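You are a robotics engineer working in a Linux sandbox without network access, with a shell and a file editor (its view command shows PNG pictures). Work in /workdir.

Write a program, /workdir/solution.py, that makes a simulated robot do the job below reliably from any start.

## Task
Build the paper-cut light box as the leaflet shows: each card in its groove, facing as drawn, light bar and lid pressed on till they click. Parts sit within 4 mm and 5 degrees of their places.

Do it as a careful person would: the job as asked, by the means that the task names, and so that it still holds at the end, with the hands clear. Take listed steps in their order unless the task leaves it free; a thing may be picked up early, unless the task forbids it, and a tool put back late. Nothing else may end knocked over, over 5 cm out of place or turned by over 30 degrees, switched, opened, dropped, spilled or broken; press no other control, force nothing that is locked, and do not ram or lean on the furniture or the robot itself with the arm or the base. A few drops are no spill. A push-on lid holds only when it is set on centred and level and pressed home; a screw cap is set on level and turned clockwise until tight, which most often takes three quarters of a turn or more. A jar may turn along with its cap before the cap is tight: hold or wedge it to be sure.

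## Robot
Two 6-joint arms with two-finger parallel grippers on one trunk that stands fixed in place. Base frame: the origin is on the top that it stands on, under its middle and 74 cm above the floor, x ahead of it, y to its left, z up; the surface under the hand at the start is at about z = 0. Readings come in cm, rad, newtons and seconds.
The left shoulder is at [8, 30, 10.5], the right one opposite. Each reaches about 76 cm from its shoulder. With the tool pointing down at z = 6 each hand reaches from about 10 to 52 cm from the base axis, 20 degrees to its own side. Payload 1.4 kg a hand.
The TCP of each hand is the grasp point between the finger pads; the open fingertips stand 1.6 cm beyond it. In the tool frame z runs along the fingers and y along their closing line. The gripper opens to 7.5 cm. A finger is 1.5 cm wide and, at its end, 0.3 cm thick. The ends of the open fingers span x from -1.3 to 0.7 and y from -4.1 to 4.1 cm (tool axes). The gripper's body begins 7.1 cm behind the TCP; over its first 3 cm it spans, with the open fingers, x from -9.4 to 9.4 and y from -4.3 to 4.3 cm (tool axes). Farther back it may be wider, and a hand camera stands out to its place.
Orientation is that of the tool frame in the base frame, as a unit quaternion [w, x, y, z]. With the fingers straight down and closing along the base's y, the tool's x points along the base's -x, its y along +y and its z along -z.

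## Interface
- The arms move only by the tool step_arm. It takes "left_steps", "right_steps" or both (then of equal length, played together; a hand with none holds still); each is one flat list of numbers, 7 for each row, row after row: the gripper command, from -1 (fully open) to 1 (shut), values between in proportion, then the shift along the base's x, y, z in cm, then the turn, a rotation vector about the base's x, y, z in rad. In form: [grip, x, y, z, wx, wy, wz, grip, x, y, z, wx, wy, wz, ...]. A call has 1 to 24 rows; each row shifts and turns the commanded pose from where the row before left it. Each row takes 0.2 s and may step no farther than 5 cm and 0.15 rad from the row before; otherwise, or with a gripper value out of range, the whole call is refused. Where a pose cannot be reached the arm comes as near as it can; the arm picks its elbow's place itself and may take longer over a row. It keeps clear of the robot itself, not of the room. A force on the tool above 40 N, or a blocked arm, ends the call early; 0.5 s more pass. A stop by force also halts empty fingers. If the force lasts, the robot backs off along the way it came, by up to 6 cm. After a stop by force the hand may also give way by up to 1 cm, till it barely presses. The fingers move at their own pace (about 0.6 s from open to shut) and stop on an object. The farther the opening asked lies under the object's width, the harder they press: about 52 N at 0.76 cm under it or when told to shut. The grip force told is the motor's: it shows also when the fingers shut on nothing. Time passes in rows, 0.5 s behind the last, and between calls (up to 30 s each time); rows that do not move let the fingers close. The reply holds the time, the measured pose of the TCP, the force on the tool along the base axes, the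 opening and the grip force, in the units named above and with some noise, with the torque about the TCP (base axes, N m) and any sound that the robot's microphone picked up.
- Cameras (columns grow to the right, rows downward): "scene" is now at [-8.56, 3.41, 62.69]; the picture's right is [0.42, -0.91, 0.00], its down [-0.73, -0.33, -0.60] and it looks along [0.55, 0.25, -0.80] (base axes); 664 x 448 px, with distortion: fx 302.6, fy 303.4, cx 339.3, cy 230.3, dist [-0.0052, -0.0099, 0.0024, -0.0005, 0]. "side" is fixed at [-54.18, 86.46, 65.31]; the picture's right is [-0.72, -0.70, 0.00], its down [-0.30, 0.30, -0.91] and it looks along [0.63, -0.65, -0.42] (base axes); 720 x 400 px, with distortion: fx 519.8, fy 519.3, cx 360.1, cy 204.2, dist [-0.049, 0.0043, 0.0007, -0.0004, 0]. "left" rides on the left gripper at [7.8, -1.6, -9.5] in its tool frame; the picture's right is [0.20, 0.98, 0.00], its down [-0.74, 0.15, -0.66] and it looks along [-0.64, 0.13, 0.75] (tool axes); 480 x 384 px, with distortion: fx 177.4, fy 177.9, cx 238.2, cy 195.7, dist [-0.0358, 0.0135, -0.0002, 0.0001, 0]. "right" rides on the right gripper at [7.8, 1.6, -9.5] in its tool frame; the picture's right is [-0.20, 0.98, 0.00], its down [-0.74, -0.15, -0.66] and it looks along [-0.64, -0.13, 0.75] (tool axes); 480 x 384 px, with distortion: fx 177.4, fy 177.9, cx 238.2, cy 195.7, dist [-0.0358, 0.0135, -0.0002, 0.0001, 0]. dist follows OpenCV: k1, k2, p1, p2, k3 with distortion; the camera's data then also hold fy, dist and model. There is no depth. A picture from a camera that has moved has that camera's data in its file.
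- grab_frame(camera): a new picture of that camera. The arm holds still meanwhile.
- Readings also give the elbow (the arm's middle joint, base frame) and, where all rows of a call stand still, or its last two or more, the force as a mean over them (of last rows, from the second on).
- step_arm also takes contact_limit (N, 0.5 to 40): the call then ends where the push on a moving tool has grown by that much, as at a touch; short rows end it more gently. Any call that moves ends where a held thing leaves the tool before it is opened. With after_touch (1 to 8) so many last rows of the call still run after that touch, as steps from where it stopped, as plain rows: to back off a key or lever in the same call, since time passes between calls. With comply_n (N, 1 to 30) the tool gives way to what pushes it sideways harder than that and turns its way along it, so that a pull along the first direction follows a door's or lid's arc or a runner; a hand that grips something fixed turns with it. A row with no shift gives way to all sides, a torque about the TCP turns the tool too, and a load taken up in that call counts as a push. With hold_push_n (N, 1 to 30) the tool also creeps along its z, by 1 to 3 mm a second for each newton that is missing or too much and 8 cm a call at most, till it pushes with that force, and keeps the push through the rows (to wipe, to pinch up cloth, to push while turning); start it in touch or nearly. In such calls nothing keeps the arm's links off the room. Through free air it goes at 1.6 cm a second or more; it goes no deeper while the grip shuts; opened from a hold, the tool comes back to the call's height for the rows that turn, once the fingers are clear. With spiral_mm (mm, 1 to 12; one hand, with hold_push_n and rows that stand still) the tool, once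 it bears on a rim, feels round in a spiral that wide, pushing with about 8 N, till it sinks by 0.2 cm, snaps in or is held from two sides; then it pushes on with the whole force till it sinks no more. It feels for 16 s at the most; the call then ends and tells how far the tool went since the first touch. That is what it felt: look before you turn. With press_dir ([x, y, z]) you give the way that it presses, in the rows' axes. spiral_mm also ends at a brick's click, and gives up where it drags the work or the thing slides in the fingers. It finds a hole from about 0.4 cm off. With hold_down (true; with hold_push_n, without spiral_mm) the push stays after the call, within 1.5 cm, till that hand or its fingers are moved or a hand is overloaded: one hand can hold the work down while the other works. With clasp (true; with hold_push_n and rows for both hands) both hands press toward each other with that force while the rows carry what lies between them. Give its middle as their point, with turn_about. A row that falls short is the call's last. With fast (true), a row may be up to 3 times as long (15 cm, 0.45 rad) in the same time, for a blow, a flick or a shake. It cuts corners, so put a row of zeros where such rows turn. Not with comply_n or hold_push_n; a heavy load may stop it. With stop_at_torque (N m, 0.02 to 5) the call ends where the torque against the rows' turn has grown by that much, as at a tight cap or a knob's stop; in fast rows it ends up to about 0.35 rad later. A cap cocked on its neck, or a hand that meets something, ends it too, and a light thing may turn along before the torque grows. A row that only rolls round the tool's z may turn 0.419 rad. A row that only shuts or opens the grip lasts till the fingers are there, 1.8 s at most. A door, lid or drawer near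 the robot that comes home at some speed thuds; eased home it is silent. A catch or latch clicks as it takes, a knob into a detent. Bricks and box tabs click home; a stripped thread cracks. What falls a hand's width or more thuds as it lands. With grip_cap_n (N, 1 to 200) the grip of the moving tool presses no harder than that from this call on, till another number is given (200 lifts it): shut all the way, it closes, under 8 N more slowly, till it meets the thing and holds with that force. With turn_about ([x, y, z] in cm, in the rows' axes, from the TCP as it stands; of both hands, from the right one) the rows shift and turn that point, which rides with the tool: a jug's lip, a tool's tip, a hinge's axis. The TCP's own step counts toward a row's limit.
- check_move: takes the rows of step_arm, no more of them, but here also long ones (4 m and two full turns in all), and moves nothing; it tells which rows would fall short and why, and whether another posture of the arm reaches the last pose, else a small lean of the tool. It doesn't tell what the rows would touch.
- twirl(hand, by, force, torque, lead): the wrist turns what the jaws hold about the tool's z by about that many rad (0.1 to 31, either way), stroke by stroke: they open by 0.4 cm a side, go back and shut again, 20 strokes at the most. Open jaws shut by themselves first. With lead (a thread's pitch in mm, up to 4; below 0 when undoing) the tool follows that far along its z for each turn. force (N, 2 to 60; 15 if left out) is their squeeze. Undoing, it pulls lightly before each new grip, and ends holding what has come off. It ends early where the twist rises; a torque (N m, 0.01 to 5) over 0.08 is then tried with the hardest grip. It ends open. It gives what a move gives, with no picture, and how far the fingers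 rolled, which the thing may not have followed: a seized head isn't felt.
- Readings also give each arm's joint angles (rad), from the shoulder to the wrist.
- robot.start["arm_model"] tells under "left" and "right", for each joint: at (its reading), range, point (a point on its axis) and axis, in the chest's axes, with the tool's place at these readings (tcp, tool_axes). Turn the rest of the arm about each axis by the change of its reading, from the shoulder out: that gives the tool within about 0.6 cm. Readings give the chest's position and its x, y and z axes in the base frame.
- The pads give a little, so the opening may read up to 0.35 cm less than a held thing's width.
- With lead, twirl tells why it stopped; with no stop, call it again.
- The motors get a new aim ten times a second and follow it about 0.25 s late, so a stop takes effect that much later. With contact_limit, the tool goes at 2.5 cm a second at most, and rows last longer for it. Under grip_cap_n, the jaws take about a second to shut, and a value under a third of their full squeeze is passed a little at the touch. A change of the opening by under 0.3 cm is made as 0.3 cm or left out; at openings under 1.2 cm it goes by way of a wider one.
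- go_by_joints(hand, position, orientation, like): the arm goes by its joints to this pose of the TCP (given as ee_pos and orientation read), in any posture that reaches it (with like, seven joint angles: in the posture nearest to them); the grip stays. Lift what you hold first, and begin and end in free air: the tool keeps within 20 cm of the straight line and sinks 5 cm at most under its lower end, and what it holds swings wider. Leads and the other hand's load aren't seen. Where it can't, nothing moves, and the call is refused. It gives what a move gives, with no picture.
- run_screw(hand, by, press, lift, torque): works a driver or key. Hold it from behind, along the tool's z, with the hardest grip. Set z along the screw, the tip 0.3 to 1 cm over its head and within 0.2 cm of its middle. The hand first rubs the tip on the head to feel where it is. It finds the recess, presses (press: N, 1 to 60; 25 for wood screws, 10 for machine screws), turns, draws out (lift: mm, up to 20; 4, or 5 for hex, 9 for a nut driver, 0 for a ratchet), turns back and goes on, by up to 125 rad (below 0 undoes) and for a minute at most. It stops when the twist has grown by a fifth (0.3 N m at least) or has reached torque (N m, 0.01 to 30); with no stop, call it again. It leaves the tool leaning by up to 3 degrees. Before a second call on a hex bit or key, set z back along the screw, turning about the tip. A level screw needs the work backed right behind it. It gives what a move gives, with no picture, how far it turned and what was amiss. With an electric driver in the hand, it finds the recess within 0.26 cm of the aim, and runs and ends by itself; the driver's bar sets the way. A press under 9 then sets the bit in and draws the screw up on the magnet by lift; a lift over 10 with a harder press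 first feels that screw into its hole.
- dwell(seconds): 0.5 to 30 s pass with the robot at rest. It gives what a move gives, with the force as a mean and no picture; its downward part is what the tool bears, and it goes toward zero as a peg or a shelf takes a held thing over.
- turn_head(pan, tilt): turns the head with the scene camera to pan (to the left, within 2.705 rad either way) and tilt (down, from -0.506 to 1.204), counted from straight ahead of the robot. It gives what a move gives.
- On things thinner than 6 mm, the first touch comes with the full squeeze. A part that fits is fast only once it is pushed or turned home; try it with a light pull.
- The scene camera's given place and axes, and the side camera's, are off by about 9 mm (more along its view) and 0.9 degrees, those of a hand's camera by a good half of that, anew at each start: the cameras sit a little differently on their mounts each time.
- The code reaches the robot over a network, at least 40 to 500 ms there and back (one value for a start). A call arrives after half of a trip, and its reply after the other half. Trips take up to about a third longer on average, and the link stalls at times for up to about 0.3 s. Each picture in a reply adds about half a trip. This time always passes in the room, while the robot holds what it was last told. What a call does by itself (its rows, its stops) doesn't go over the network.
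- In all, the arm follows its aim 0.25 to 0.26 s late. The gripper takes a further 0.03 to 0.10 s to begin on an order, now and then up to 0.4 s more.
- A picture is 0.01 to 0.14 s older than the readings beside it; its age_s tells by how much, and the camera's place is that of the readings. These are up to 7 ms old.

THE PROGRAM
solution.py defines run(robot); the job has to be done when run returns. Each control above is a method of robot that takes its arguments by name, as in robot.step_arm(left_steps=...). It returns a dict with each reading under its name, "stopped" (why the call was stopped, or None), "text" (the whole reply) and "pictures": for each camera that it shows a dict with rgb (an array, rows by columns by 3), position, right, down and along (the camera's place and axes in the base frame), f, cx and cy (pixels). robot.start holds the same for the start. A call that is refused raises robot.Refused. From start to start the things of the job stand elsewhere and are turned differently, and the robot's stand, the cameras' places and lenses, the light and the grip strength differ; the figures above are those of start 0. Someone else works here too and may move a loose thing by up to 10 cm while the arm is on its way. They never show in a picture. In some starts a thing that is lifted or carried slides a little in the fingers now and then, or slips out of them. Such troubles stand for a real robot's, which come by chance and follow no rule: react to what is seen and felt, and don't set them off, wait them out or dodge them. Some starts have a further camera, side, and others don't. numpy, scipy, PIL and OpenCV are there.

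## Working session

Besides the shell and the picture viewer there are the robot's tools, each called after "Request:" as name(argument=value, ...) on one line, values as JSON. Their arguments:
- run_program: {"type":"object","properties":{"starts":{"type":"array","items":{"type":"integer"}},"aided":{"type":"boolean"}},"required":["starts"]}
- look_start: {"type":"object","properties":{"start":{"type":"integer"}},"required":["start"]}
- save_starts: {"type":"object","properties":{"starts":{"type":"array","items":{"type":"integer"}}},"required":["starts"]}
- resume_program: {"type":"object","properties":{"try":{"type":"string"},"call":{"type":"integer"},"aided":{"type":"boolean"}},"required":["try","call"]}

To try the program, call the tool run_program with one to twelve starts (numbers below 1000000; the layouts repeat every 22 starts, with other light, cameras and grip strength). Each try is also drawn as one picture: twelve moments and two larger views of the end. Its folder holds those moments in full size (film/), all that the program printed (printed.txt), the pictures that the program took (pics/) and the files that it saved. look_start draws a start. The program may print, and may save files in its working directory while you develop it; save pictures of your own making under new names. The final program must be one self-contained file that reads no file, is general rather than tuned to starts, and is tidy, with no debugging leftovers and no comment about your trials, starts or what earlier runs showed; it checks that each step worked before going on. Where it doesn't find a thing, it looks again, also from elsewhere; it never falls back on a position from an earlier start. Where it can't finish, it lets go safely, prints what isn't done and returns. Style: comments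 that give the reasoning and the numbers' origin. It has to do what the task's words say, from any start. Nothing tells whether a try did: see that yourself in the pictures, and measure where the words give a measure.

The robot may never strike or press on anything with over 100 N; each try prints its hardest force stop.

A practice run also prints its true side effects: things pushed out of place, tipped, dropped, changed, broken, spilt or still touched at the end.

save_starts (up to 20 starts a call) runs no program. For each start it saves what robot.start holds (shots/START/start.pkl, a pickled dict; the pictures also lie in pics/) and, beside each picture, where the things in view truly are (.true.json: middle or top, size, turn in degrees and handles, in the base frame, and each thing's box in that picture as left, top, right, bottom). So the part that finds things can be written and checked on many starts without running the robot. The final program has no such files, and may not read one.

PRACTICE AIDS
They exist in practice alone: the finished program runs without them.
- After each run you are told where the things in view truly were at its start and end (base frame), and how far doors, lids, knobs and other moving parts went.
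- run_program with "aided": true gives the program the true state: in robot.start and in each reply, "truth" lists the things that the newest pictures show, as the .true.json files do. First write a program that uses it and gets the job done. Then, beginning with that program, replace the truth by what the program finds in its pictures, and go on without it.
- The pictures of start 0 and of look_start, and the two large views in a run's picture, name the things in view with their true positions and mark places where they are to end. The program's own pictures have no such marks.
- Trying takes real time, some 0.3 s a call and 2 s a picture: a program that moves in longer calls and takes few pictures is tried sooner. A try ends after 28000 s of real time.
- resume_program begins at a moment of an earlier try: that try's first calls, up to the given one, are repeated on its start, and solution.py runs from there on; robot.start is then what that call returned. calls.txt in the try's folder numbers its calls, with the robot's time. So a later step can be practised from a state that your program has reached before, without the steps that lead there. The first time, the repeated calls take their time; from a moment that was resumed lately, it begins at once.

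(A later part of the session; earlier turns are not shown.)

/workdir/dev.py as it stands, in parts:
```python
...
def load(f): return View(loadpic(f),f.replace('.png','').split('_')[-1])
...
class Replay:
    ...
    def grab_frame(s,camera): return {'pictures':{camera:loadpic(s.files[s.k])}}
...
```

Request:
run_program(starts=[127,210,211,212,213,214,215,216,217,218,219,231])

```text
start 127: the program ran to its end; ended at 615 s after 414 calls; force stops 0; side effects: none; picture: runs/023_start127/film.png
truly, at the start (base frame, cm): scalloped mount middle [27.3, 33.5, 5.9], turned -90.0 degrees; grass layer middle [32.4, 33.5, 5.9], turned -90.0 degrees; owl layer middle [18.3, -7.5, 5.9], turned -90.0 degrees; tree layer middle [22.8, 33.5, 5.9], turned -90.0 degrees; fir layer middle [28.2, -7.5, 5.9], turned -90.0 degrees; hill layer middle [23.4, -7.5, 5.9], turned -90.0 degrees; sky layer middle [37.0, 33.5, 5.9], turned -90.0 degrees; battery light bar middle [17.4, 29.6, 1.7], turned -88.0 degrees; light box lid middle [37.9, -5.8, 2.4], turned -95.0 degrees; washi tape roll middle [42.9, -41.0, 1.7], turned -90.0 degrees; pink page frame middle [27.5, -29.5, 1.9], turned -90.0 degrees; sequin pot middle [42.9, -49.0, 2.0], turned -90.0 degrees; light box case middle [25.0, 13.0, 6.2], turned -90.0 degrees; teal cover front middle [26.9, -46.9, 3.3], turned to 12.0 degrees (shut 90.0, open 0.0); light box leaflet middle [58.4, 6.3, 13.3], turned -90.0 degrees; teal cover spine middle [26.9, -54.8, 1.9], turned to -0.0 degrees (shut 90.0, open 0.0)
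truly, at the end (base frame, cm): scalloped mount middle [19.2, 13.1, 6.3], turned -90.0 degrees; grass layer middle [20.5, 13.1, 6.3], turned -90.0 degrees; owl layer middle [21.8, 13.1, 6.3], turned -90.0 degrees; tree layer middle [23.1, 13.1, 6.3], turned -90.0 degrees; fir layer middle [24.5, 13.0, 6.3], turned -90.0 degrees; hill layer middle [25.8, 13.1, 6.3], turned -90.0 degrees; sky layer middle [27.1, 13.1, 6.3], turned -90.0 degrees; battery light bar middle [28.9, 13.1, 10.4], turned -90.0 degrees; light box lid middle [25.0, 13.1, 12.2], turned -90.0 degrees; pink page frame middle [27.5, -29.5, 1.9], turned -90.0 degrees; washi tape roll middle [42.9, -41.0, 1.7], turned -90.0 degrees; light box case middle [25.0, 13.1, 6.2], turned -90.0 degrees; teal cover front middle [26.9, -46.9, 3.3], turned to 12.0 degrees (shut 90.0, open 0.0); sequin pot middle [42.9, -49.0, 2.0], turned -90.0 degrees; light box leaflet middle [58.4, 6.3, 13.3], turned -90.0 degrees; teal cover spine middle [26.9, -54.8, 1.9], turned to -0.0 degrees (shut 90.0, open 0.0)
truly, parts that move: teal cover front turns from 90 (shut) to 0 (open) degrees: 12 at the start, 12 to 12 on the way, 12 at the end; teal cover spine turns from 90 (shut) to 0 (open) degrees: -0 at the start, -0 to -0 on the way, -0 at the end
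The light box is built.

start 210: the program ran to its end; ended at 710 s after 420 calls; force stops 0; side effects: none; picture: runs/023_start210/film.png
truly, at the start (base frame, cm): scalloped mount middle [27.3, 33.5, 5.9], turned -90.0 degrees; grass layer middle [32.4, 33.5, 5.9], turned -90.0 degrees; owl layer middle [18.3, -7.5, 5.9], turned -90.0 degrees; tree layer middle [22.8, 33.5, 5.9], turned -90.0 degrees; fir layer middle [28.2, -7.5, 5.9], turned -90.0 degrees; hill layer middle [23.4, -7.5, 5.9], turned -90.0 degrees; sky layer middle [37.0, 33.5, 5.9], turned -90.0 degrees; battery light bar middle [17.5, 29.7, 1.7], turned -96.0 degrees; light box lid middle [38.9, -6.2, 2.4], turned -94.0 degrees; washi tape roll middle [42.9, -41.0, 1.7], turned -90.0 degrees; pink page frame middle [27.5, -29.5, 1.9], turned -90.0 degrees; sequin pot middle [42.9, -49.0, 2.0], turned -90.0 degrees; light box case middle [25.0, 13.0, 6.2], turned -90.0 degrees; teal cover front middle [26.9, -46.9, 3.3], turned to 12.0 degrees (shut 90.0, open 0.0); light box leaflet middle [58.6, 13.0, 13.3], turned -90.0 degrees; teal cover spine middle [26.9, -54.8, 1.9], turned to -0.0 degrees (shut 90.0, open 0.0)
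truly, at the end (base frame, cm): scalloped mount middle [19.3, 13.2, 6.3], turned -90.0 degrees; grass layer middle [20.5, 13.1, 6.3], turned -90.0 degrees; owl layer middle [21.8, 13.1, 6.3], turned -90.0 degrees; tree layer middle [23.1, 13.1, 6.3], turned -90.0 degrees; fir layer middle [24.4, 13.2, 6.3], turned -90.0 degrees; hill layer middle [25.7, 13.1, 6.3], turned -90.0 degrees; sky layer middle [27.0, 13.2, 6.3], turned -90.0 degrees; battery light bar middle [28.8, 13.1, 10.4], turned 90.0 degrees; light box lid middle [24.9, 13.1, 12.2], turned -90.0 degrees; pink page frame middle [27.5, -29.5, 1.9], turned -90.0 degrees; washi tape roll middle [42.9, -41.0, 1.7], turned -90.0 degrees; light box case middle [24.9, 13.1, 6.2], turned -90.0 degrees; teal cover front middle [26.9, -46.9, 3.3], turned to 12.0 degrees (shut 90.0, open 0.0); sequin pot middle [42.9, -49.0, 2.0], turned -90.0 degrees; light box leaflet middle [58.6, 13.0, 13.3], turned -90.0 degrees; teal cover spine middle [26.9, -54.8, 1.9], turned to -0.0 degrees (shut 90.0, open 0.0)
truly, parts that move: teal cover front turns from 90 (shut) to 0 (open) degrees: 12 at the start, 12 to 12 on the way, 12 at the end; teal cover spine turns from 90 (shut) to 0 (open) degrees: -0 at the start, -0 to -0 on the way, -0 at the end
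The light box is built.

start 211: the program ran to its end; ended at 741 s after 429 calls; force stops 0; side effects: none; picture: runs/023_start211/film.png
truly, at the start (base frame, cm): scalloped mount middle [27.3, 33.5, 5.9], turned -90.0 degrees; grass layer middle [32.4, 33.5, 5.9], turned -90.0 degrees; owl layer middle [18.3, -7.5, 5.9], turned -90.0 degrees; tree layer middle [22.8, 33.5, 5.9], turned -90.0 degrees; fir layer middle [28.2, -7.5, 5.9], turned -90.0 degrees; hill layer middle [23.4, -7.5, 5.9], turned -90.0 degrees; sky layer middle [37.0, 33.5, 5.9], turned -90.0 degrees; battery light bar middle [38.9, 17.2, 1.7], turned 62.0 degrees; light box lid middle [37.7, -5.7, 2.4], turned -93.0 degrees; washi tape roll middle [42.9, -41.0, 1.7], turned -90.0 degrees; pink page frame middle [27.5, -29.5, 1.9], turned -90.0 degrees; light box leaflet middle [58.7, 16.2, 13.3], turned -90.0 degrees; sequin pot middle [42.9, -49.0, 2.0], turned -90.0 degrees; light box case middle [25.0, 13.0, 6.2], turned -90.0 degrees; teal cover front middle [26.9, -46.9, 3.3], turned to 12.0 degrees (shut 90.0, open 0.0); teal cover spine middle [26.9, -54.8, 1.9], turned to -0.0 degrees (shut 90.0, open 0.0)
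truly, at the end (base frame, cm): scalloped mount middle [19.3, 13.1, 6.3], turned -90.0 degrees; grass layer middle [20.5, 13.1, 6.3], turned -90.0 degrees; owl layer middle [21.8, 13.1, 6.3], turned -90.0 degrees; tree layer middle [23.1, 13.2, 6.3], turned -90.0 degrees; fir layer middle [24.5, 13.1, 6.3], turned -90.0 degrees; hill layer middle [25.7, 13.1, 6.3], turned -90.0 degrees; sky layer middle [27.0, 13.1, 6.3], turned -90.0 degrees; battery light bar middle [28.8, 13.1, 10.4], turned -90.0 degrees; light box lid middle [24.9, 13.1, 12.2], turned -90.0 degrees; pink page frame middle [27.5, -29.5, 1.9], turned -90.0 degrees; washi tape roll middle [42.9, -41.0, 1.7], turned -90.0 degrees; light box case middle [24.9, 13.1, 6.2], turned -90.0 degrees; teal cover front middle [26.9, -46.9, 3.3], turned to 12.0 degrees (shut 90.0, open 0.0); sequin pot middle [42.9, -49.0, 2.0], turned -90.0 degrees; light box leaflet middle [58.7, 16.2, 13.3], turned -90.0 degrees; teal cover spine middle [26.9, -54.8, 1.9], turned to -0.0 degrees (shut 90.0, open 0.0)
truly, parts that move: teal cover front turns from 90 (shut) to 0 (open) degrees: 12 at the start, 12 to 12 on the way, 12 at the end; teal cover spine turns from 90 (shut) to 0 (open) degrees: -0 at the start, -0 to -0 on the way, -0 at the end
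Trying again, as the bar stays 0.7 cm off its way.
The light box is built.

start 212: the program ran to its end; ended at 572 s after 382 calls; force stops 0; side effects: none; picture: runs/023_start212/film.png
truly, at the start (base frame, cm): scalloped mount middle [27.3, 33.5, 5.9], turned -90.0 degrees; grass layer middle [32.4, 33.5, 5.9], turned -90.0 degrees; owl layer middle [18.3, -7.5, 5.9], turned -90.0 degrees; tree layer middle [22.8, 33.5, 5.9], turned -90.0 degrees; fir layer middle [28.2, -7.5, 5.9], turned -90.0 degrees; hill layer middle [23.4, -7.5, 5.9], turned -90.0 degrees; sky layer middle [37.0, 33.5, 5.9], turned -90.0 degrees; battery light bar middle [43.0, 30.8, 1.7], turned 88.0 degrees; light box lid middle [37.6, -6.2, 2.4], turned -91.0 degrees; washi tape roll middle [42.9, -41.0, 1.7], turned -90.0 degrees; pink page frame middle [27.5, -29.5, 1.9], turned -90.0 degrees; sequin pot middle [42.9, -49.0, 2.0], turned -90.0 degrees; light box case middle [25.0, 13.0, 6.2], turned -90.0 degrees; teal cover front middle [26.9, -46.9, 3.3], turned to 12.0 degrees (shut 90.0, open 0.0); light box leaflet middle [58.6, 13.0, 13.3], turned -90.0 degrees; teal cover spine middle [26.9, -54.8, 1.9], turned to -0.0 degrees (shut 90.0, open 0.0)
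truly, at the end (base frame, cm): scalloped mount middle [19.3, 13.1, 6.3], turned -90.0 degrees; grass layer middle [20.5, 13.1, 6.3], turned -90.0 degrees; owl layer middle [21.8, 13.1, 6.3], turned -90.0 degrees; tree layer middle [23.1, 13.0, 6.3], turned -90.0 degrees; fir layer middle [24.4, 13.1, 6.3], turned -90.0 degrees; hill layer middle [25.7, 13.0, 6.3], turned -90.0 degrees; sky layer middle [27.0, 13.0, 6.3], turned -90.0 degrees; battery light bar middle [28.8, 13.0, 10.4], turned 90.0 degrees; light box lid middle [24.9, 13.0, 12.2], turned -90.0 degrees; pink page frame middle [27.5, -29.5, 1.9], turned -90.0 degrees; washi tape roll middle [42.9, -41.0, 1.7], turned -90.0 degrees; light box case middle [24.9, 13.0, 6.2], turned -90.0 degrees; teal cover front middle [26.9, -46.9, 3.3], turned to 12.0 degrees (shut 90.0, open 0.0); sequin pot middle [42.9, -49.0, 2.0], turned -90.0 degrees; light box leaflet middle [58.6, 13.0, 13.3], turned -90.0 degrees; teal cover spine middle [26.9, -54.8, 1.9], turned to -0.0 degrees (shut 90.0, open 0.0)
truly, parts that move: teal cover front turns from 90 (shut) to 0 (open) degrees: 12 at the start, 12 to 12 on the way, 12 at the end; teal cover spine turns from 90 (shut) to 0 (open) degrees: -0 at the start, -0 to -0 on the way, -0 at the end
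The light box is built.

start 213: the program ran to its end; ended at 776 s after 457 calls; force stops 0; side effects: none; picture: runs/023_start213/film.png
truly, at the start (base frame, cm): scalloped mount middle [27.3, 33.5, 5.9], turned -90.0 degrees; grass layer middle [32.4, 33.5, 5.9], turned -90.0 degrees; owl layer middle [18.3, -7.5, 5.9], turned -90.0 degrees; tree layer middle [22.8, 33.5, 5.9], turned -90.0 degrees; fir layer middle [28.2, -7.5, 5.9], turned -90.0 degrees; hill layer middle [23.4, -7.5, 5.9], turned -90.0 degrees; sky layer middle [37.0, 33.5, 5.9], turned -90.0 degrees; battery light bar middle [18.5, 34.3, 1.7], turned -82.0 degrees; light box lid middle [39.1, -7.5, 2.4], turned -90.0 degrees; washi tape roll middle [42.9, -41.0, 1.7], turned -90.0 degrees; pink page frame middle [27.5, -29.5, 1.9], turned -90.0 degrees; light box leaflet middle [58.5, 16.0, 13.3], turned -91.0 degrees; sequin pot middle [42.9, -49.0, 2.0], turned -90.0 degrees; light box case middle [25.0, 13.0, 6.2], turned -90.0 degrees; teal cover front middle [26.9, -46.9, 3.3], turned to 12.0 degrees (shut 90.0, open 0.0); teal cover spine middle [26.9, -54.8, 1.9], turned to -0.0 degrees (shut 90.0, open 0.0)
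truly, at the end (base frame, cm): scalloped mount middle [19.3, 13.1, 6.3], turned -90.0 degrees; grass layer middle [20.5, 13.1, 6.3], turned -90.0 degrees; owl layer middle [21.9, 13.2, 6.3], turned -90.0 degrees; tree layer middle [23.1, 13.2, 6.3], turned -90.0 degrees; fir layer middle [24.4, 13.1, 6.3], turned -90.0 degrees; hill layer middle [25.7, 13.1, 6.3], turned -90.0 degrees; sky layer middle [27.0, 13.1, 6.3], turned -90.0 degrees; battery light bar middle [28.9, 13.1, 10.4], turned 90.0 degrees; light box lid middle [25.0, 13.1, 12.2], turned -90.0 degrees; pink page frame middle [27.5, -29.5, 1.9], turned -90.0 degrees; washi tape roll middle [42.9, -41.0, 1.7], turned -90.0 degrees; light box case middle [25.0, 13.1, 6.2], turned -90.0 degrees; teal cover front middle [26.9, -46.9, 3.3], turned to 12.0 degrees (shut 90.0, open 0.0); sequin pot middle [42.9, -49.0, 2.0], turned -90.0 degrees; light box leaflet middle [58.5, 16.0, 13.3], turned -91.0 degrees; teal cover spine middle [26.9, -54.8, 1.9], turned to -0.0 degrees (shut 90.0, open 0.0)
truly, parts that move: teal cover front turns from 90 (shut) to 0 (open) degrees: 12 at the start, 12 to 12 on the way, 12 at the end; teal cover spine turns from 90 (shut) to 0 (open) degrees: -0 at the start, -0 to -0 on the way, -0 at the end
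Trying again, as the left arm stopped in row 10 (left hand): the held thing left the tool.
The light box is built.

start 214: the program ran to its end; ended at 641 s after 408 calls; force stops 0; side effects: none; picture: runs/023_start214/film.png
truly, at the start (base frame, cm): scalloped mount middle [27.3, 33.5, 5.9], turned -90.0 degrees; grass layer middle [32.4, 33.5, 5.9], turned -90.0 degrees; owl layer middle [18.3, -7.5, 5.9], turned -90.0 degrees; tree layer middle [22.8, 33.5, 5.9], turned -90.0 degrees; fir layer middle [28.2, -7.5, 5.9], turned -90.0 degrees; hill layer middle [23.4, -7.5, 5.9], turned -90.0 degrees; sky layer middle [37.0, 33.5, 5.9], turned -90.0 degrees; battery light bar middle [17.8, 32.9, 1.7], turned -84.0 degrees; light box lid middle [39.3, -6.1, 2.4], turned -90.0 degrees; washi tape roll middle [42.9, -41.0, 1.7], turned -90.0 degrees; pink page frame middle [27.5, -29.5, 1.9], turned -90.0 degrees; sequin pot middle [42.9, -49.0, 2.0], turned -90.0 degrees; light box case middle [25.0, 13.0, 6.2], turned -90.0 degrees; light box leaflet middle [59.1, 15.0, 13.3], turned -92.0 degrees; teal cover front middle [26.9, -46.9, 3.3], turned to 12.0 degrees (shut 90.0, open 0.0); teal cover spine middle [26.9, -54.8, 1.9], turned to -0.0 degrees (shut 90.0, open 0.0)
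truly, at the end (base frame, cm): scalloped mount middle [19.3, 13.2, 6.3], turned -90.0 degrees; grass layer middle [20.5, 13.1, 6.3], turned -90.0 degrees; owl layer middle [21.8, 13.1, 6.3], turned -90.0 degrees; tree layer middle [23.2, 13.1, 6.3], turned -90.0 degrees; fir layer middle [24.4, 13.0, 6.3], turned -90.0 degrees; hill layer middle [25.8, 13.1, 6.3], turned -90.0 degrees; sky layer middle [27.1, 13.2, 6.3], turned -90.0 degrees; battery light bar middle [28.9, 13.1, 10.4], turned 90.0 degrees; light box lid middle [25.0, 13.1, 12.2], turned -90.0 degrees; pink page frame middle [27.5, -29.5, 1.9], turned -90.0 degrees; washi tape roll middle [42.9, -41.0, 1.7], turned -90.0 degrees; teal cover front middle [26.9, -46.9, 3.3], turned to 12.0 degrees (shut 90.0, open 0.0); light box case middle [25.0, 13.1, 6.2], turned -90.0 degrees; sequin pot middle [42.9, -49.0, 2.0], turned -90.0 degrees; light box leaflet middle [59.1, 15.0, 13.3], turned -92.0 degrees; teal cover spine middle [26.9, -54.8, 1.9], turned to -0.0 degrees (shut 90.0, open 0.0)
truly, parts that move: teal cover front turns from 90 (shut) to 0 (open) degrees: 12 at the start, 12 to 12 on the way, 12 at the end; teal cover spine turns from 90 (shut) to 0 (open) degrees: -0 at the start, -0 to -0 on the way, -0 at the end
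The light box is built.

start 215: the program ran to its end; ended at 677 s after 418 calls; force stops 0; side effects: none; picture: runs/023_start215/film.png
truly, at the start (base frame, cm): scalloped mount middle [27.3, 33.5, 5.9], turned -90.0 degrees; grass layer middle [32.4, 33.5, 5.9], turned -90.0 degrees; owl layer middle [18.3, -7.5, 5.9], turned -90.0 degrees; tree layer middle [22.8, 33.5, 5.9], turned -90.0 degrees; fir layer middle [28.2, -7.5, 5.9], turned -90.0 degrees; hill layer middle [23.4, -7.5, 5.9], turned -90.0 degrees; sky layer middle [37.0, 33.5, 5.9], turned -90.0 degrees; battery light bar middle [17.4, 29.6, 1.7], turned -88.0 degrees; light box lid middle [37.9, -5.8, 2.4], turned -95.0 degrees; washi tape roll middle [42.9, -41.0, 1.7], turned -90.0 degrees; pink page frame middle [27.5, -29.5, 1.9], turned -90.0 degrees; sequin pot middle [42.9, -49.0, 2.0], turned -90.0 degrees; light box case middle [25.0, 13.0, 6.2], turned -90.0 degrees; teal cover front middle [26.9, -46.9, 3.3], turned to 12.0 degrees (shut 90.0, open 0.0); light box leaflet middle [58.4, 6.3, 13.3], turned -90.0 degrees; teal cover spine middle [26.9, -54.8, 1.9], turned to -0.0 degrees (shut 90.0, open 0.0)
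truly, at the end (base frame, cm): scalloped mount middle [19.3, 13.1, 6.3], turned -90.0 degrees; grass layer middle [20.6, 13.1, 6.3], turned -90.0 degrees; owl layer middle [21.9, 13.1, 6.3], turned -90.0 degrees; tree layer middle [23.2, 13.1, 6.3], turned -90.0 degrees; fir layer middle [24.5, 13.0, 6.3], turned -90.0 degrees; hill layer middle [25.8, 13.1, 6.3], turned -90.0 degrees; sky layer middle [27.1, 13.0, 6.3], turned -90.0 degrees; battery light bar middle [28.9, 13.1, 10.4], turned -90.0 degrees; light box lid middle [25.0, 13.1, 12.2], turned -90.0 degrees; pink page frame middle [27.5, -29.5, 1.9], turned -90.0 degrees; washi tape roll middle [42.9, -41.0, 1.7], turned -90.0 degrees; light box case middle [25.0, 13.1, 6.2], turned -90.0 degrees; teal cover front middle [26.9, -46.9, 3.3], turned to 12.0 degrees (shut 90.0, open 0.0); sequin pot middle [42.9, -49.0, 2.0], turned -90.0 degrees; teal cover spine middle [26.9, -54.8, 1.9], turned to -0.0 degrees (shut 90.0, open 0.0); light box leaflet middle [58.5, 6.4, 13.3], turned -90.0 degrees
truly, parts that move: teal cover front turns from 90 (shut) to 0 (open) degrees: 12 at the start, 12 to 12 on the way, 12 at the end; teal cover spine turns from 90 (shut) to 0 (open) degrees: -0 at the start, -0 to -0 on the way, -0 at the end
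Trying again, as the left arm stopped in row 9 (left hand): the held thing left the tool.
The light box is built.

start 216: the program ran to its end; ended at 633 s after 416 calls; force stops 0; side effects: none; picture: runs/023_start216/film.png
truly, at the start (base frame, cm): scalloped mount middle [27.3, 33.5, 5.9], turned -90.0 degrees; grass layer middle [32.4, 33.5, 5.9], turned -90.0 degrees; owl layer middle [18.3, -7.5, 5.9], turned -90.0 degrees; tree layer middle [22.8, 33.5, 5.9], turned -90.0 degrees; fir layer middle [28.2, -7.5, 5.9], turned -90.0 degrees; hill layer middle [23.4, -7.5, 5.9], turned -90.0 degrees; sky layer middle [37.0, 33.5, 5.9], turned -90.0 degrees; battery light bar middle [16.8, 33.1, 1.7], turned 109.0 degrees; light box lid middle [37.6, -4.0, 2.4], turned -89.0 degrees; washi tape roll middle [42.9, -41.0, 1.7], turned -90.0 degrees; pink page frame middle [27.5, -29.5, 1.9], turned -90.0 degrees; light box case middle [25.0, 13.0, 6.2], turned -90.0 degrees; sequin pot middle [42.9, -49.0, 2.0], turned -90.0 degrees; light box leaflet middle [59.6, 16.5, 13.3], turned -89.0 degrees; teal cover front middle [26.9, -46.9, 3.3], turned to 12.0 degrees (shut 90.0, open 0.0); teal cover spine middle [26.9, -54.8, 1.9], turned to -0.0 degrees (shut 90.0, open 0.0)
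truly, at the end (base frame, cm): scalloped mount middle [19.3, 13.1, 6.3], turned -90.0 degrees; grass layer middle [20.5, 13.1, 6.3], turned -90.0 degrees; owl layer middle [21.8, 13.1, 6.3], turned -90.0 degrees; tree layer middle [23.1, 13.1, 6.3], turned -90.0 degrees; fir layer middle [24.5, 13.1, 6.3], turned -90.0 degrees; hill layer middle [25.7, 13.1, 6.3], turned -90.0 degrees; sky layer middle [27.0, 13.1, 6.3], turned -90.0 degrees; battery light bar middle [28.9, 13.0, 10.4], turned -90.0 degrees; light box lid middle [25.0, 13.0, 12.2], turned -90.0 degrees; pink page frame middle [27.5, -29.5, 1.9], turned -90.0 degrees; washi tape roll middle [42.9, -41.0, 1.7], turned -90.0 degrees; light box case middle [25.0, 13.0, 6.2], turned -90.0 degrees; teal cover front middle [26.9, -46.9, 3.3], turned to 12.0 degrees (shut 90.0, open 0.0); sequin pot middle [42.9, -49.0, 2.0], turned -90.0 degrees; light box leaflet middle [59.6, 16.5, 13.3], turned -89.0 degrees; teal cover spine middle [26.9, -54.8, 1.9], turned to -0.0 degrees (shut 90.0, open 0.0)
truly, parts that move: teal cover front turns from 90 (shut) to 0 (open) degrees: 12 at the start, 12 to 12 on the way, 12 at the end; teal cover spine turns from 90 (shut) to 0 (open) degrees: -0 at the start, -0 to -0 on the way, -0 at the end
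The light box is built.

start 217: the program ran to its end; ended at 746 s after 472 calls; force stops 0; side effects: none; picture: runs/023_start217/film.png
truly, at the start (base frame, cm): scalloped mount middle [27.3, 33.5, 5.9], turned -90.0 degrees; grass layer middle [32.4, 33.5, 5.9], turned -90.0 degrees; owl layer middle [18.3, -7.5, 5.9], turned -90.0 degrees; tree layer middle [22.8, 33.5, 5.9], turned -90.0 degrees; fir layer middle [28.2, -7.5, 5.9], turned -90.0 degrees; hill layer middle [23.4, -7.5, 5.9], turned -90.0 degrees; sky layer middle [37.0, 33.5, 5.9], turned -90.0 degrees; battery light bar middle [19.2, 33.7, 1.7], turned -82.0 degrees; light box lid middle [39.1, -7.5, 2.4], turned -90.0 degrees; washi tape roll middle [42.9, -41.0, 1.7], turned -90.0 degrees; pink page frame middle [27.5, -29.5, 1.9], turned -90.0 degrees; light box leaflet middle [59.4, 18.5, 13.3], turned -89.0 degrees; light box case middle [25.0, 13.0, 6.2], turned -90.0 degrees; sequin pot middle [42.9, -49.0, 2.0], turned -90.0 degrees; teal cover front middle [26.9, -46.9, 3.3], turned to 12.0 degrees (shut 90.0, open 0.0); teal cover spine middle [26.9, -54.8, 1.9], turned to -0.0 degrees (shut 90.0, open 0.0)
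truly, at the end (base frame, cm): scalloped mount middle [19.2, 13.1, 6.3], turned -90.0 degrees; grass layer middle [20.5, 13.1, 6.3], turned -90.0 degrees; owl layer middle [21.9, 13.1, 6.3], turned -90.0 degrees; tree layer middle [23.2, 13.1, 6.3], turned -90.0 degrees; fir layer middle [24.5, 13.1, 6.3], turned -90.0 degrees; hill layer middle [25.8, 13.1, 6.3], turned -90.0 degrees; sky layer middle [27.0, 13.1, 6.3], turned -90.0 degrees; battery light bar middle [28.8, 13.0, 10.4], turned 90.0 degrees; light box lid middle [24.9, 13.0, 12.2], turned -90.0 degrees; pink page frame middle [27.5, -29.5, 1.9], turned -90.0 degrees; washi tape roll middle [42.9, -41.0, 1.7], turned -90.0 degrees; light box case middle [24.9, 13.0, 6.2], turned -90.0 degrees; light box leaflet middle [59.4, 18.5, 13.3], turned -89.0 degrees; teal cover front middle [26.9, -46.9, 3.3], turned to 12.0 degrees (shut 90.0, open 0.0); sequin pot middle [42.9, -49.0, 2.0], turned -90.0 degrees; teal cover spine middle [26.9, -54.8, 1.9], turned to -0.0 degrees (shut 90.0, open 0.0)
truly, parts that move: teal cover front turns from 90 (shut) to 0 (open) degrees: 12 at the start, 12 to 12 on the way, 12 at the end; teal cover spine turns from 90 (shut) to 0 (open) degrees: -0 at the start, -0 to -0 on the way, -0 at the end
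The light box is built.

start 218: the program ran to its end; ended at 586 s after 395 calls; force stops 0; side effects: none; picture: runs/023_start218/film.png
truly, at the start (base frame, cm): scalloped mount middle [27.3, 33.5, 5.9], turned -90.0 degrees; grass layer middle [32.4, 33.5, 5.9], turned -90.0 degrees; owl layer middle [18.3, -7.5, 5.9], turned -90.0 degrees; tree layer middle [22.8, 33.5, 5.9], turned -90.0 degrees; fir layer middle [28.2, -7.5, 5.9], turned -90.0 degrees; hill layer middle [23.4, -7.5, 5.9], turned -90.0 degrees; sky layer middle [37.0, 33.5, 5.9], turned -90.0 degrees; battery light bar middle [19.7, 33.6, 1.7], turned -88.0 degrees; light box lid middle [39.3, -10.3, 2.4], turned -97.0 degrees; washi tape roll middle [42.9, -41.0, 1.7], turned -90.0 degrees; pink page frame middle [27.5, -29.5, 1.9], turned -90.0 degrees; sequin pot middle [42.9, -49.0, 2.0], turned -90.0 degrees; light box case middle [25.0, 13.0, 6.2], turned -90.0 degrees; teal cover front middle [26.9, -46.9, 3.3], turned to 12.0 degrees (shut 90.0, open 0.0); light box leaflet middle [58.6, 11.3, 13.3], turned -91.0 degrees; teal cover spine middle [26.9, -54.8, 1.9], turned to -0.0 degrees (shut 90.0, open 0.0)
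truly, at the end (base frame, cm): scalloped mount middle [19.2, 13.1, 6.3], turned -90.0 degrees; grass layer middle [20.5, 13.1, 6.3], turned -90.0 degrees; owl layer middle [21.8, 13.1, 6.3], turned -90.0 degrees; tree layer middle [23.1, 13.1, 6.3], turned -90.0 degrees; fir layer middle [24.4, 13.1, 6.3], turned -90.0 degrees; hill layer middle [25.7, 13.1, 6.3], turned -90.0 degrees; sky layer middle [27.0, 13.1, 6.3], turned -90.0 degrees; battery light bar middle [28.8, 13.1, 10.4], turned 90.0 degrees; light box lid middle [24.9, 13.1, 12.2], turned -90.0 degrees; pink page frame middle [27.5, -29.5, 1.9], turned -90.0 degrees; washi tape roll middle [42.9, -41.0, 1.7], turned -90.0 degrees; light box case middle [24.9, 13.1, 6.2], turned -90.0 degrees; teal cover front middle [26.9, -46.9, 3.3], turned to 12.0 degrees (shut 90.0, open 0.0); sequin pot middle [42.9, -49.0, 2.0], turned -90.0 degrees; light box leaflet middle [58.6, 11.3, 13.3], turned -91.0 degrees; teal cover spine middle [26.9, -54.8, 1.9], turned to -0.0 degrees (shut 90.0, open 0.0)
truly, parts that move: teal cover front turns from 90 (shut) to 0 (open) degrees: 12 at the start, 12 to 12 on the way, 12 at the end; teal cover spine turns from 90 (shut) to 0 (open) degrees: -0 at the start, -0 to -0 on the way, -0 at the end
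The light box is built.

start 219: the program ran to its end; ended at 695 s after 404 calls; force stops 0; side effects: none; picture: runs/023_start219/film.png
truly, at the start (base frame, cm): scalloped mount middle [27.3, 33.5, 5.9], turned -90.0 degrees; grass layer middle [32.4, 33.5, 5.9], turned -90.0 degrees; owl layer middle [18.3, -7.5, 5.9], turned -90.0 degrees; tree layer middle [22.8, 33.5, 5.9], turned -90.0 degrees; fir layer middle [28.2, -7.5, 5.9], turned -90.0 degrees; hill layer middle [23.4, -7.5, 5.9], turned -90.0 degrees; sky layer middle [37.0, 33.5, 5.9], turned -90.0 degrees; battery light bar middle [41.5, 23.5, 1.7], turned 97.0 degrees; light box lid middle [38.7, -5.2, 2.4], turned -87.0 degrees; washi tape roll middle [42.9, -41.0, 1.7], turned -90.0 degrees; pink page frame middle [27.5, -29.5, 1.9], turned -90.0 degrees; sequin pot middle [42.9, -49.0, 2.0], turned -90.0 degrees; light box case middle [25.0, 13.0, 6.2], turned -90.0 degrees; teal cover front middle [26.9, -46.9, 3.3], turned to 12.0 degrees (shut 90.0, open 0.0); light box leaflet middle [58.6, 13.0, 13.3], turned -90.0 degrees; teal cover spine middle [26.9, -54.8, 1.9], turned to -0.0 degrees (shut 90.0, open 0.0)
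truly, at the end (base frame, cm): scalloped mount middle [19.4, 13.0, 6.3], turned -90.0 degrees; grass layer middle [20.6, 13.1, 6.3], turned -90.0 degrees; owl layer middle [21.9, 13.1, 6.3], turned -90.0 degrees; tree layer middle [23.2, 13.2, 6.3], turned -90.0 degrees; fir layer middle [24.6, 13.1, 6.3], turned -90.0 degrees; hill layer middle [25.8, 13.2, 6.3], turned -90.0 degrees; sky layer middle [27.1, 13.1, 6.3], turned -90.0 degrees; light box lid middle [25.0, 13.1, 12.2], turned -90.0 degrees; pink page frame middle [27.5, -29.5, 1.9], turned -90.0 degrees; washi tape roll middle [42.9, -41.0, 1.7], turned -90.0 degrees; light box case middle [25.0, 13.1, 6.2], turned -90.0 degrees; teal cover front middle [26.9, -46.9, 3.3], turned to 12.0 degrees (shut 90.0, open 0.0); sequin pot middle [42.9, -49.0, 2.0], turned -90.0 degrees; light box leaflet middle [58.6, 13.0, 13.3], turned -90.0 degrees; teal cover spine middle [26.9, -54.8, 1.9], turned to -0.0 degrees (shut 90.0, open 0.0); book box project board middle [31.5, -58.0, 0.9], turned -90.0 degrees
truly, parts that move: teal cover front turns from 90 (shut) to 0 (open) degrees: 12 at the start, 12 to 12 on the way, 12 at the end; teal cover spine turns from 90 (shut) to 0 (open) degrees: -0 at the start, -0 to -0 on the way, -0 at the end
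The light box is built.

start 231: the program ran to its end; ended at 664 s after 417 calls; force stops 0; side effects: none; picture: runs/023_start231/film.png
truly, at the start (base frame, cm): scalloped mount middle [27.3, 33.5, 5.9], turned -90.0 degrees; grass layer middle [32.4, 33.5, 5.9], turned -90.0 degrees; owl layer middle [18.3, -7.5, 5.9], turned -90.0 degrees; tree layer middle [22.8, 33.5, 5.9], turned -90.0 degrees; fir layer middle [28.2, -7.5, 5.9], turned -90.0 degrees; hill layer middle [23.4, -7.5, 5.9], turned -90.0 degrees; sky layer middle [37.0, 33.5, 5.9], turned -90.0 degrees; battery light bar middle [26.0, 23.7, 1.7], turned 4.0 degrees; light box lid middle [38.4, -6.2, 2.4], turned -89.0 degrees; washi tape roll middle [42.9, -41.0, 1.7], turned -90.0 degrees; pink page frame middle [27.5, -29.5, 1.9], turned -90.0 degrees; sequin pot middle [42.9, -49.0, 2.0], turned -90.0 degrees; light box case middle [25.0, 13.0, 6.2], turned -90.0 degrees; light box leaflet middle [59.5, 15.1, 13.3], turned -90.0 degrees; teal cover front middle [26.9, -46.9, 3.3], turned to 12.0 degrees (shut 90.0, open 0.0); teal cover spine middle [26.9, -54.8, 1.9], turned to -0.0 degrees (shut 90.0, open 0.0)
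truly, at the end (base frame, cm): scalloped mount middle [19.3, 13.1, 6.3], turned -90.0 degrees; grass layer middle [20.5, 13.1, 6.3], turned -90.0 degrees; owl layer middle [21.8, 13.1, 6.3], turned -90.0 degrees; tree layer middle [23.1, 13.2, 6.3], turned -90.0 degrees; fir layer middle [24.4, 13.1, 6.3], turned -90.0 degrees; hill layer middle [25.7, 13.1, 6.3], turned -90.0 degrees; sky layer middle [27.0, 13.1, 6.3], turned -90.0 degrees; battery light bar middle [28.8, 13.1, 10.4], turned -90.0 degrees; light box lid middle [24.9, 13.1, 12.2], turned -90.0 degrees; pink page frame middle [27.5, -29.5, 1.9], turned -90.0 degrees; washi tape roll middle [42.9, -41.0, 1.7], turned -90.0 degrees; light box case middle [24.9, 13.1, 6.2], turned -90.0 degrees; teal cover front middle [26.9, -46.9, 3.3], turned to 12.0 degrees (shut 90.0, open 0.0); sequin pot middle [42.9, -49.0, 2.0], turned -90.0 degrees; light box leaflet middle [59.5, 15.1, 13.3], turned -90.0 degrees; teal cover spine middle [26.9, -54.8, 1.9], turned to -0.0 degrees (shut 90.0, open 0.0)
truly, parts that move: teal cover front turns from 90 (shut) to 0 (open) degrees: 12 at the start, 12 to 12 on the way, 12 at the end; teal cover spine turns from 90 (shut) to 0 (open) degrees: -0 at the start, -0 to -0 on the way, -0 at the end
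The light box is built.
```

```bash
cd /workdir; cmp solution.py final_v4.py && echo same
for s in 213 215; do echo "== $s"; ls runs/023_start$s/pics | grep png | sed 's/.png//;s/_left/L/;s/_scene/S/;s/_right/R/' | sed -n '10,40p' | tr '\n' ' '; echo ...; ls runs/023_start$s/pics | grep png | sed 's/.png//;s/_left/L/;s/_scene/S/;s/_right/R/' | tail -42 | tr '\n' ' '; echo; done
python3 - <<'E'
import glob,os,subprocess
def finds(d):
    fs=sorted(glob.glob(d+'/pics/*.png')); n=[int(os.path.basename(f)[:3]) for f in fs]
    return [f for i,f in enumerate(fs) if f.endswith('scene.png') and i>5 and n[i]-n[i-1]>1]
for d in('023_start219','022_start200','023_start213','023_start215'): print(d,[os.path.basename(f)[:3] for f in finds('runs/'+d)])
E
```

```text
same
== 213
022S 027L 029L 031L 036L 037S 043S 046L 049L 050L 054L 059L 062L 064L 069L 070S 075L 076S 078L 079S 083L 087L 089L 091L 096L 097S 100L 101S 103L 104S 106L ...
403L 404S 407L 408S 411L 412S 414L 415S 417L 418S 421L 422S 424S 427L 429L 431L 433L 435L 437L 439L 443L 444S 445R 448L 449S 450R 452L 453S 454R 456L 457S 458R 460L 461S 462R 464L 465S 466R 468L 469S 470R 477L 
== 215
022S 027L 029L 032L 037L 038S 042L 043S 045L 046S 048L 050S 052L 053S 055L 056S 059L 060S 063L 064S 066L 067S 076L 079S 082L 085L 087L 092L 093S 095L 096S ...
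352S 354L 355S 357L 358S 361L 362S 365L 366S 368L 369S 371L 372S 375L 376S 378S 381L 383L 385L 389L 390S 391R 396S 399L 401L 403L 407L 408S 409R 412L 413S 414R 416L 417S 418R 420L 421S 422R 424L 425S 426R 433L 
023_start219 ['022', '093', '107', '139', '183', '225', '269', '310', '348', '386']
022_start200 ['021', '092', '137', '179', '221', '268', '309', '350', '388', '407']
023_start213 ['022', '043', '132', '183', '222', '266', '304', '345', '386', '424']
023_start215 ['022', '050', '079', '125', '167', '212', '255', '299', '337', '378', '396']
```

```bash
cd /workdir; python3 - <<'E'
import cv2,numpy as np
L=[('023_start219','386'),('022_start200','407'),('023_start213','043'),('023_start215','378'),('023_start215','396'),('023_start219',None)]
ims=[]
import glob
for d,n in L:
    f=f'runs/{d}/pics/{n}_scene.png' if n else sorted(glob.glob(f'runs/{d}/film/*.png'))[-1]
    i=cv2.imread(f); h,w=i.shape[:2]; i=cv2.resize(i[int(.25*h):int(.8*h),int(.17*w):int(.77*w)],(480,300),interpolation=cv2.INTER_CUBIC)
    cv2.putText(i,d[4:]+' '+(n or 'end'),(4,16),0,.55,(0,0,255),2); ims.append(i)
cv2.imwrite('v/b.png',np.vstack([np.hstack(ims[:3]),np.hstack(ims[3:])]))
E
```

```text
(no output)
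```

View /workdir/v/b.png

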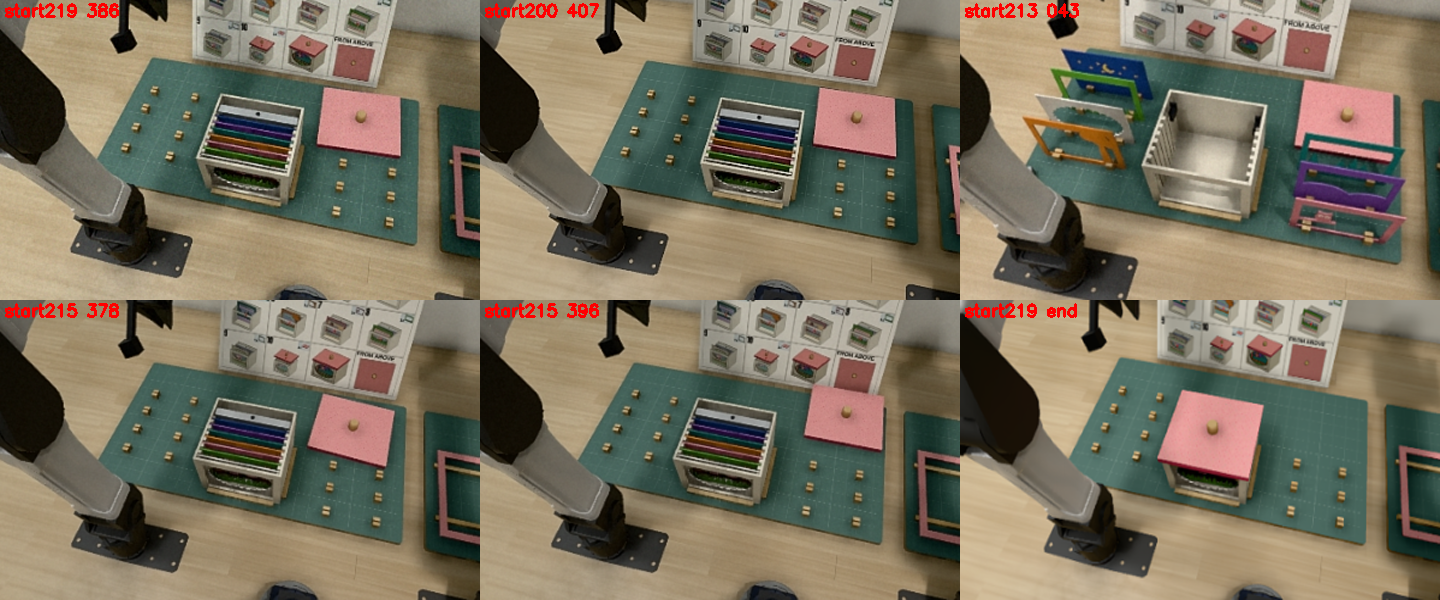

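```bash
cd /workdir; for d in 023_start215 022_start202; do awk '{k[NR]=$4; n[NR]=$1} END{for(i=300;i<=NR;i++) if(k[i]=="step_arm"&&k[i-1]=="grab_frame"&&k[i-2]=="grab_frame"&&k[i-3]=="grab_frame"){print FILENAME,n[i]; break}}' runs/$d/calls.txt; done; python3 -c "
import json
for f in ('023_start215/pics/389_left','022_start202/pics/423_left'): print(json.load(open('runs/'+f+'.json'))['position'])"
cat > solution.py <<'E'
def run(robot):
    print('\n'.join(l for l in robot.start['text'].split('\n') if not l.startswith(('right', 'chest', 'head'))))
    print(robot.grab_frame(camera='left')['pictures']['left']['position'])
    robot.grab_frame(camera='scene')
    robot.grab_frame(camera='right')
E
```

```text
runs/023_start215/calls.txt 375
runs/022_start202/calls.txt 406
[38.06, 5.93, 14.34]
[39.84, 4.25, 14.54]
```

Request:
resume_program(try="023_start215", call=375)

```text
start 215: the program ran to its end; ended at 600 s after 3 calls; force stops 0; side effects: none; picture: runs/024_start215/film.png
truly, at the start (base frame, cm): scalloped mount middle [27.3, 33.5, 5.9], turned -90.0 degrees; grass layer middle [32.4, 33.5, 5.9], turned -90.0 degrees; owl layer middle [18.3, -7.5, 5.9], turned -90.0 degrees; tree layer middle [22.8, 33.5, 5.9], turned -90.0 degrees; fir layer middle [28.2, -7.5, 5.9], turned -90.0 degrees; hill layer middle [23.4, -7.5, 5.9], turned -90.0 degrees; sky layer middle [37.0, 33.5, 5.9], turned -90.0 degrees; battery light bar middle [17.4, 29.6, 1.7], turned -88.0 degrees; light box lid middle [37.9, -5.8, 2.4], turned -95.0 degrees; washi tape roll middle [42.9, -41.0, 1.7], turned -90.0 degrees; pink page frame middle [27.5, -29.5, 1.9], turned -90.0 degrees; sequin pot middle [42.9, -49.0, 2.0], turned -90.0 degrees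; light box case middle [25.0, 13.0, 6.2], turned -90.0 degrees; teal cover front middle [26.9, -46.9, 3.3], turned to 12.0 degrees (shut 90.0, open 0.0); light box leaflet middle [58.4, 6.3, 13.3], turned -90.0 degrees; teal cover spine middle [26.9, -54.8, 1.9], turned to -0.0 degrees (shut 90.0, open 0.0)
truly, at the end (base frame, cm): scalloped mount middle [19.3, 13.0, 6.3], turned -90.0 degrees; grass layer middle [20.6, 13.1, 6.3], turned -90.0 degrees; owl layer middle [21.9, 13.1, 6.3], turned -90.0 degrees; tree layer middle [23.2, 13.1, 6.3], turned -90.0 degrees; fir layer middle [24.5, 12.9, 6.3], turned -90.0 degrees; hill layer middle [25.8, 13.1, 6.3], turned -90.0 degrees; sky layer middle [27.1, 13.0, 6.3], turned -90.0 degrees; battery light bar middle [28.9, 13.0, 10.4], turned -90.0 degrees; light box lid middle [41.9, -8.2, 2.4], turned -90.0 degrees; light box leaflet middle [58.5, 6.4, 13.3], turned -90.0 degrees; pink page frame middle [27.5, -29.5, 1.9], turned -90.0 degrees; washi tape roll middle [42.9, -41.0, 1.7], turned -90.0 degrees; teal cover front middle [26.9, -46.9, 3.3], turned to 12.0 degrees (shut 90.0, open 0.0); sequin pot middle [42.9, -49.0, 2.0], turned -90.0 degrees; light box case middle [25.0, 13.0, 6.2], turned -90.0 degrees; teal cover spine middle [26.9, -54.8, 1.9], turned to -0.0 degrees (shut 90.0, open 0.0)
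truly, parts that move: teal cover front turns from 90 (shut) to 0 (open) degrees: 12 at the start, 12 to 12 on the way, 12 at the end; teal cover spine turns from 90 (shut) to 0 (open) degrees: -0 at the start, -0 to -0 on the way, -0 at the end
clock: 599.5
left_ee_pos: [43.52, -4.5, 20.48]
left_orientation: [0.271, 0.727, 0.606, -0.176]
left_wrist_force: [-0.1, -2.0, -2.0]
left_torque: [0.19, 0.13, 0.1]
left_opening: 0.0
left_gripper_force: 46.6
left_joint angles: [0.667, 0.728, 0.0, 0.567, 1.346, 1.122, -0.969]
left_elbow: [21.41, 17.9, 30.22]
left joints allow a turn about the tool's z of: [1.047, -0.175]
stopped in row 9 (left hand): the held thing left the tool; the commanded pose is now the measured one
[42.89  7.62 23.19]
```

```bash
cd /workdir; cp final_v4.py solution.py; cmp solution.py runs/023_start231/solution.py && cmp solution.py runs/022_start198/solution.py && echo "identical to the tested file"; python3 -c "import solution; print(solution.run)"; grep -nE "^(import|from) " solution.py; grep -ncE "trace|open\(|pickle|truth" solution.py
```

```text
identical to the tested file
<function run at 0x7f5e4ac46fc0>
11:import itertools
12:from collections import namedtuple
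14:import cv2
15:import numpy as np
16:from scipy.spatial import ConvexHull
17:from scipy.spatial.transform import Rotation
0
```

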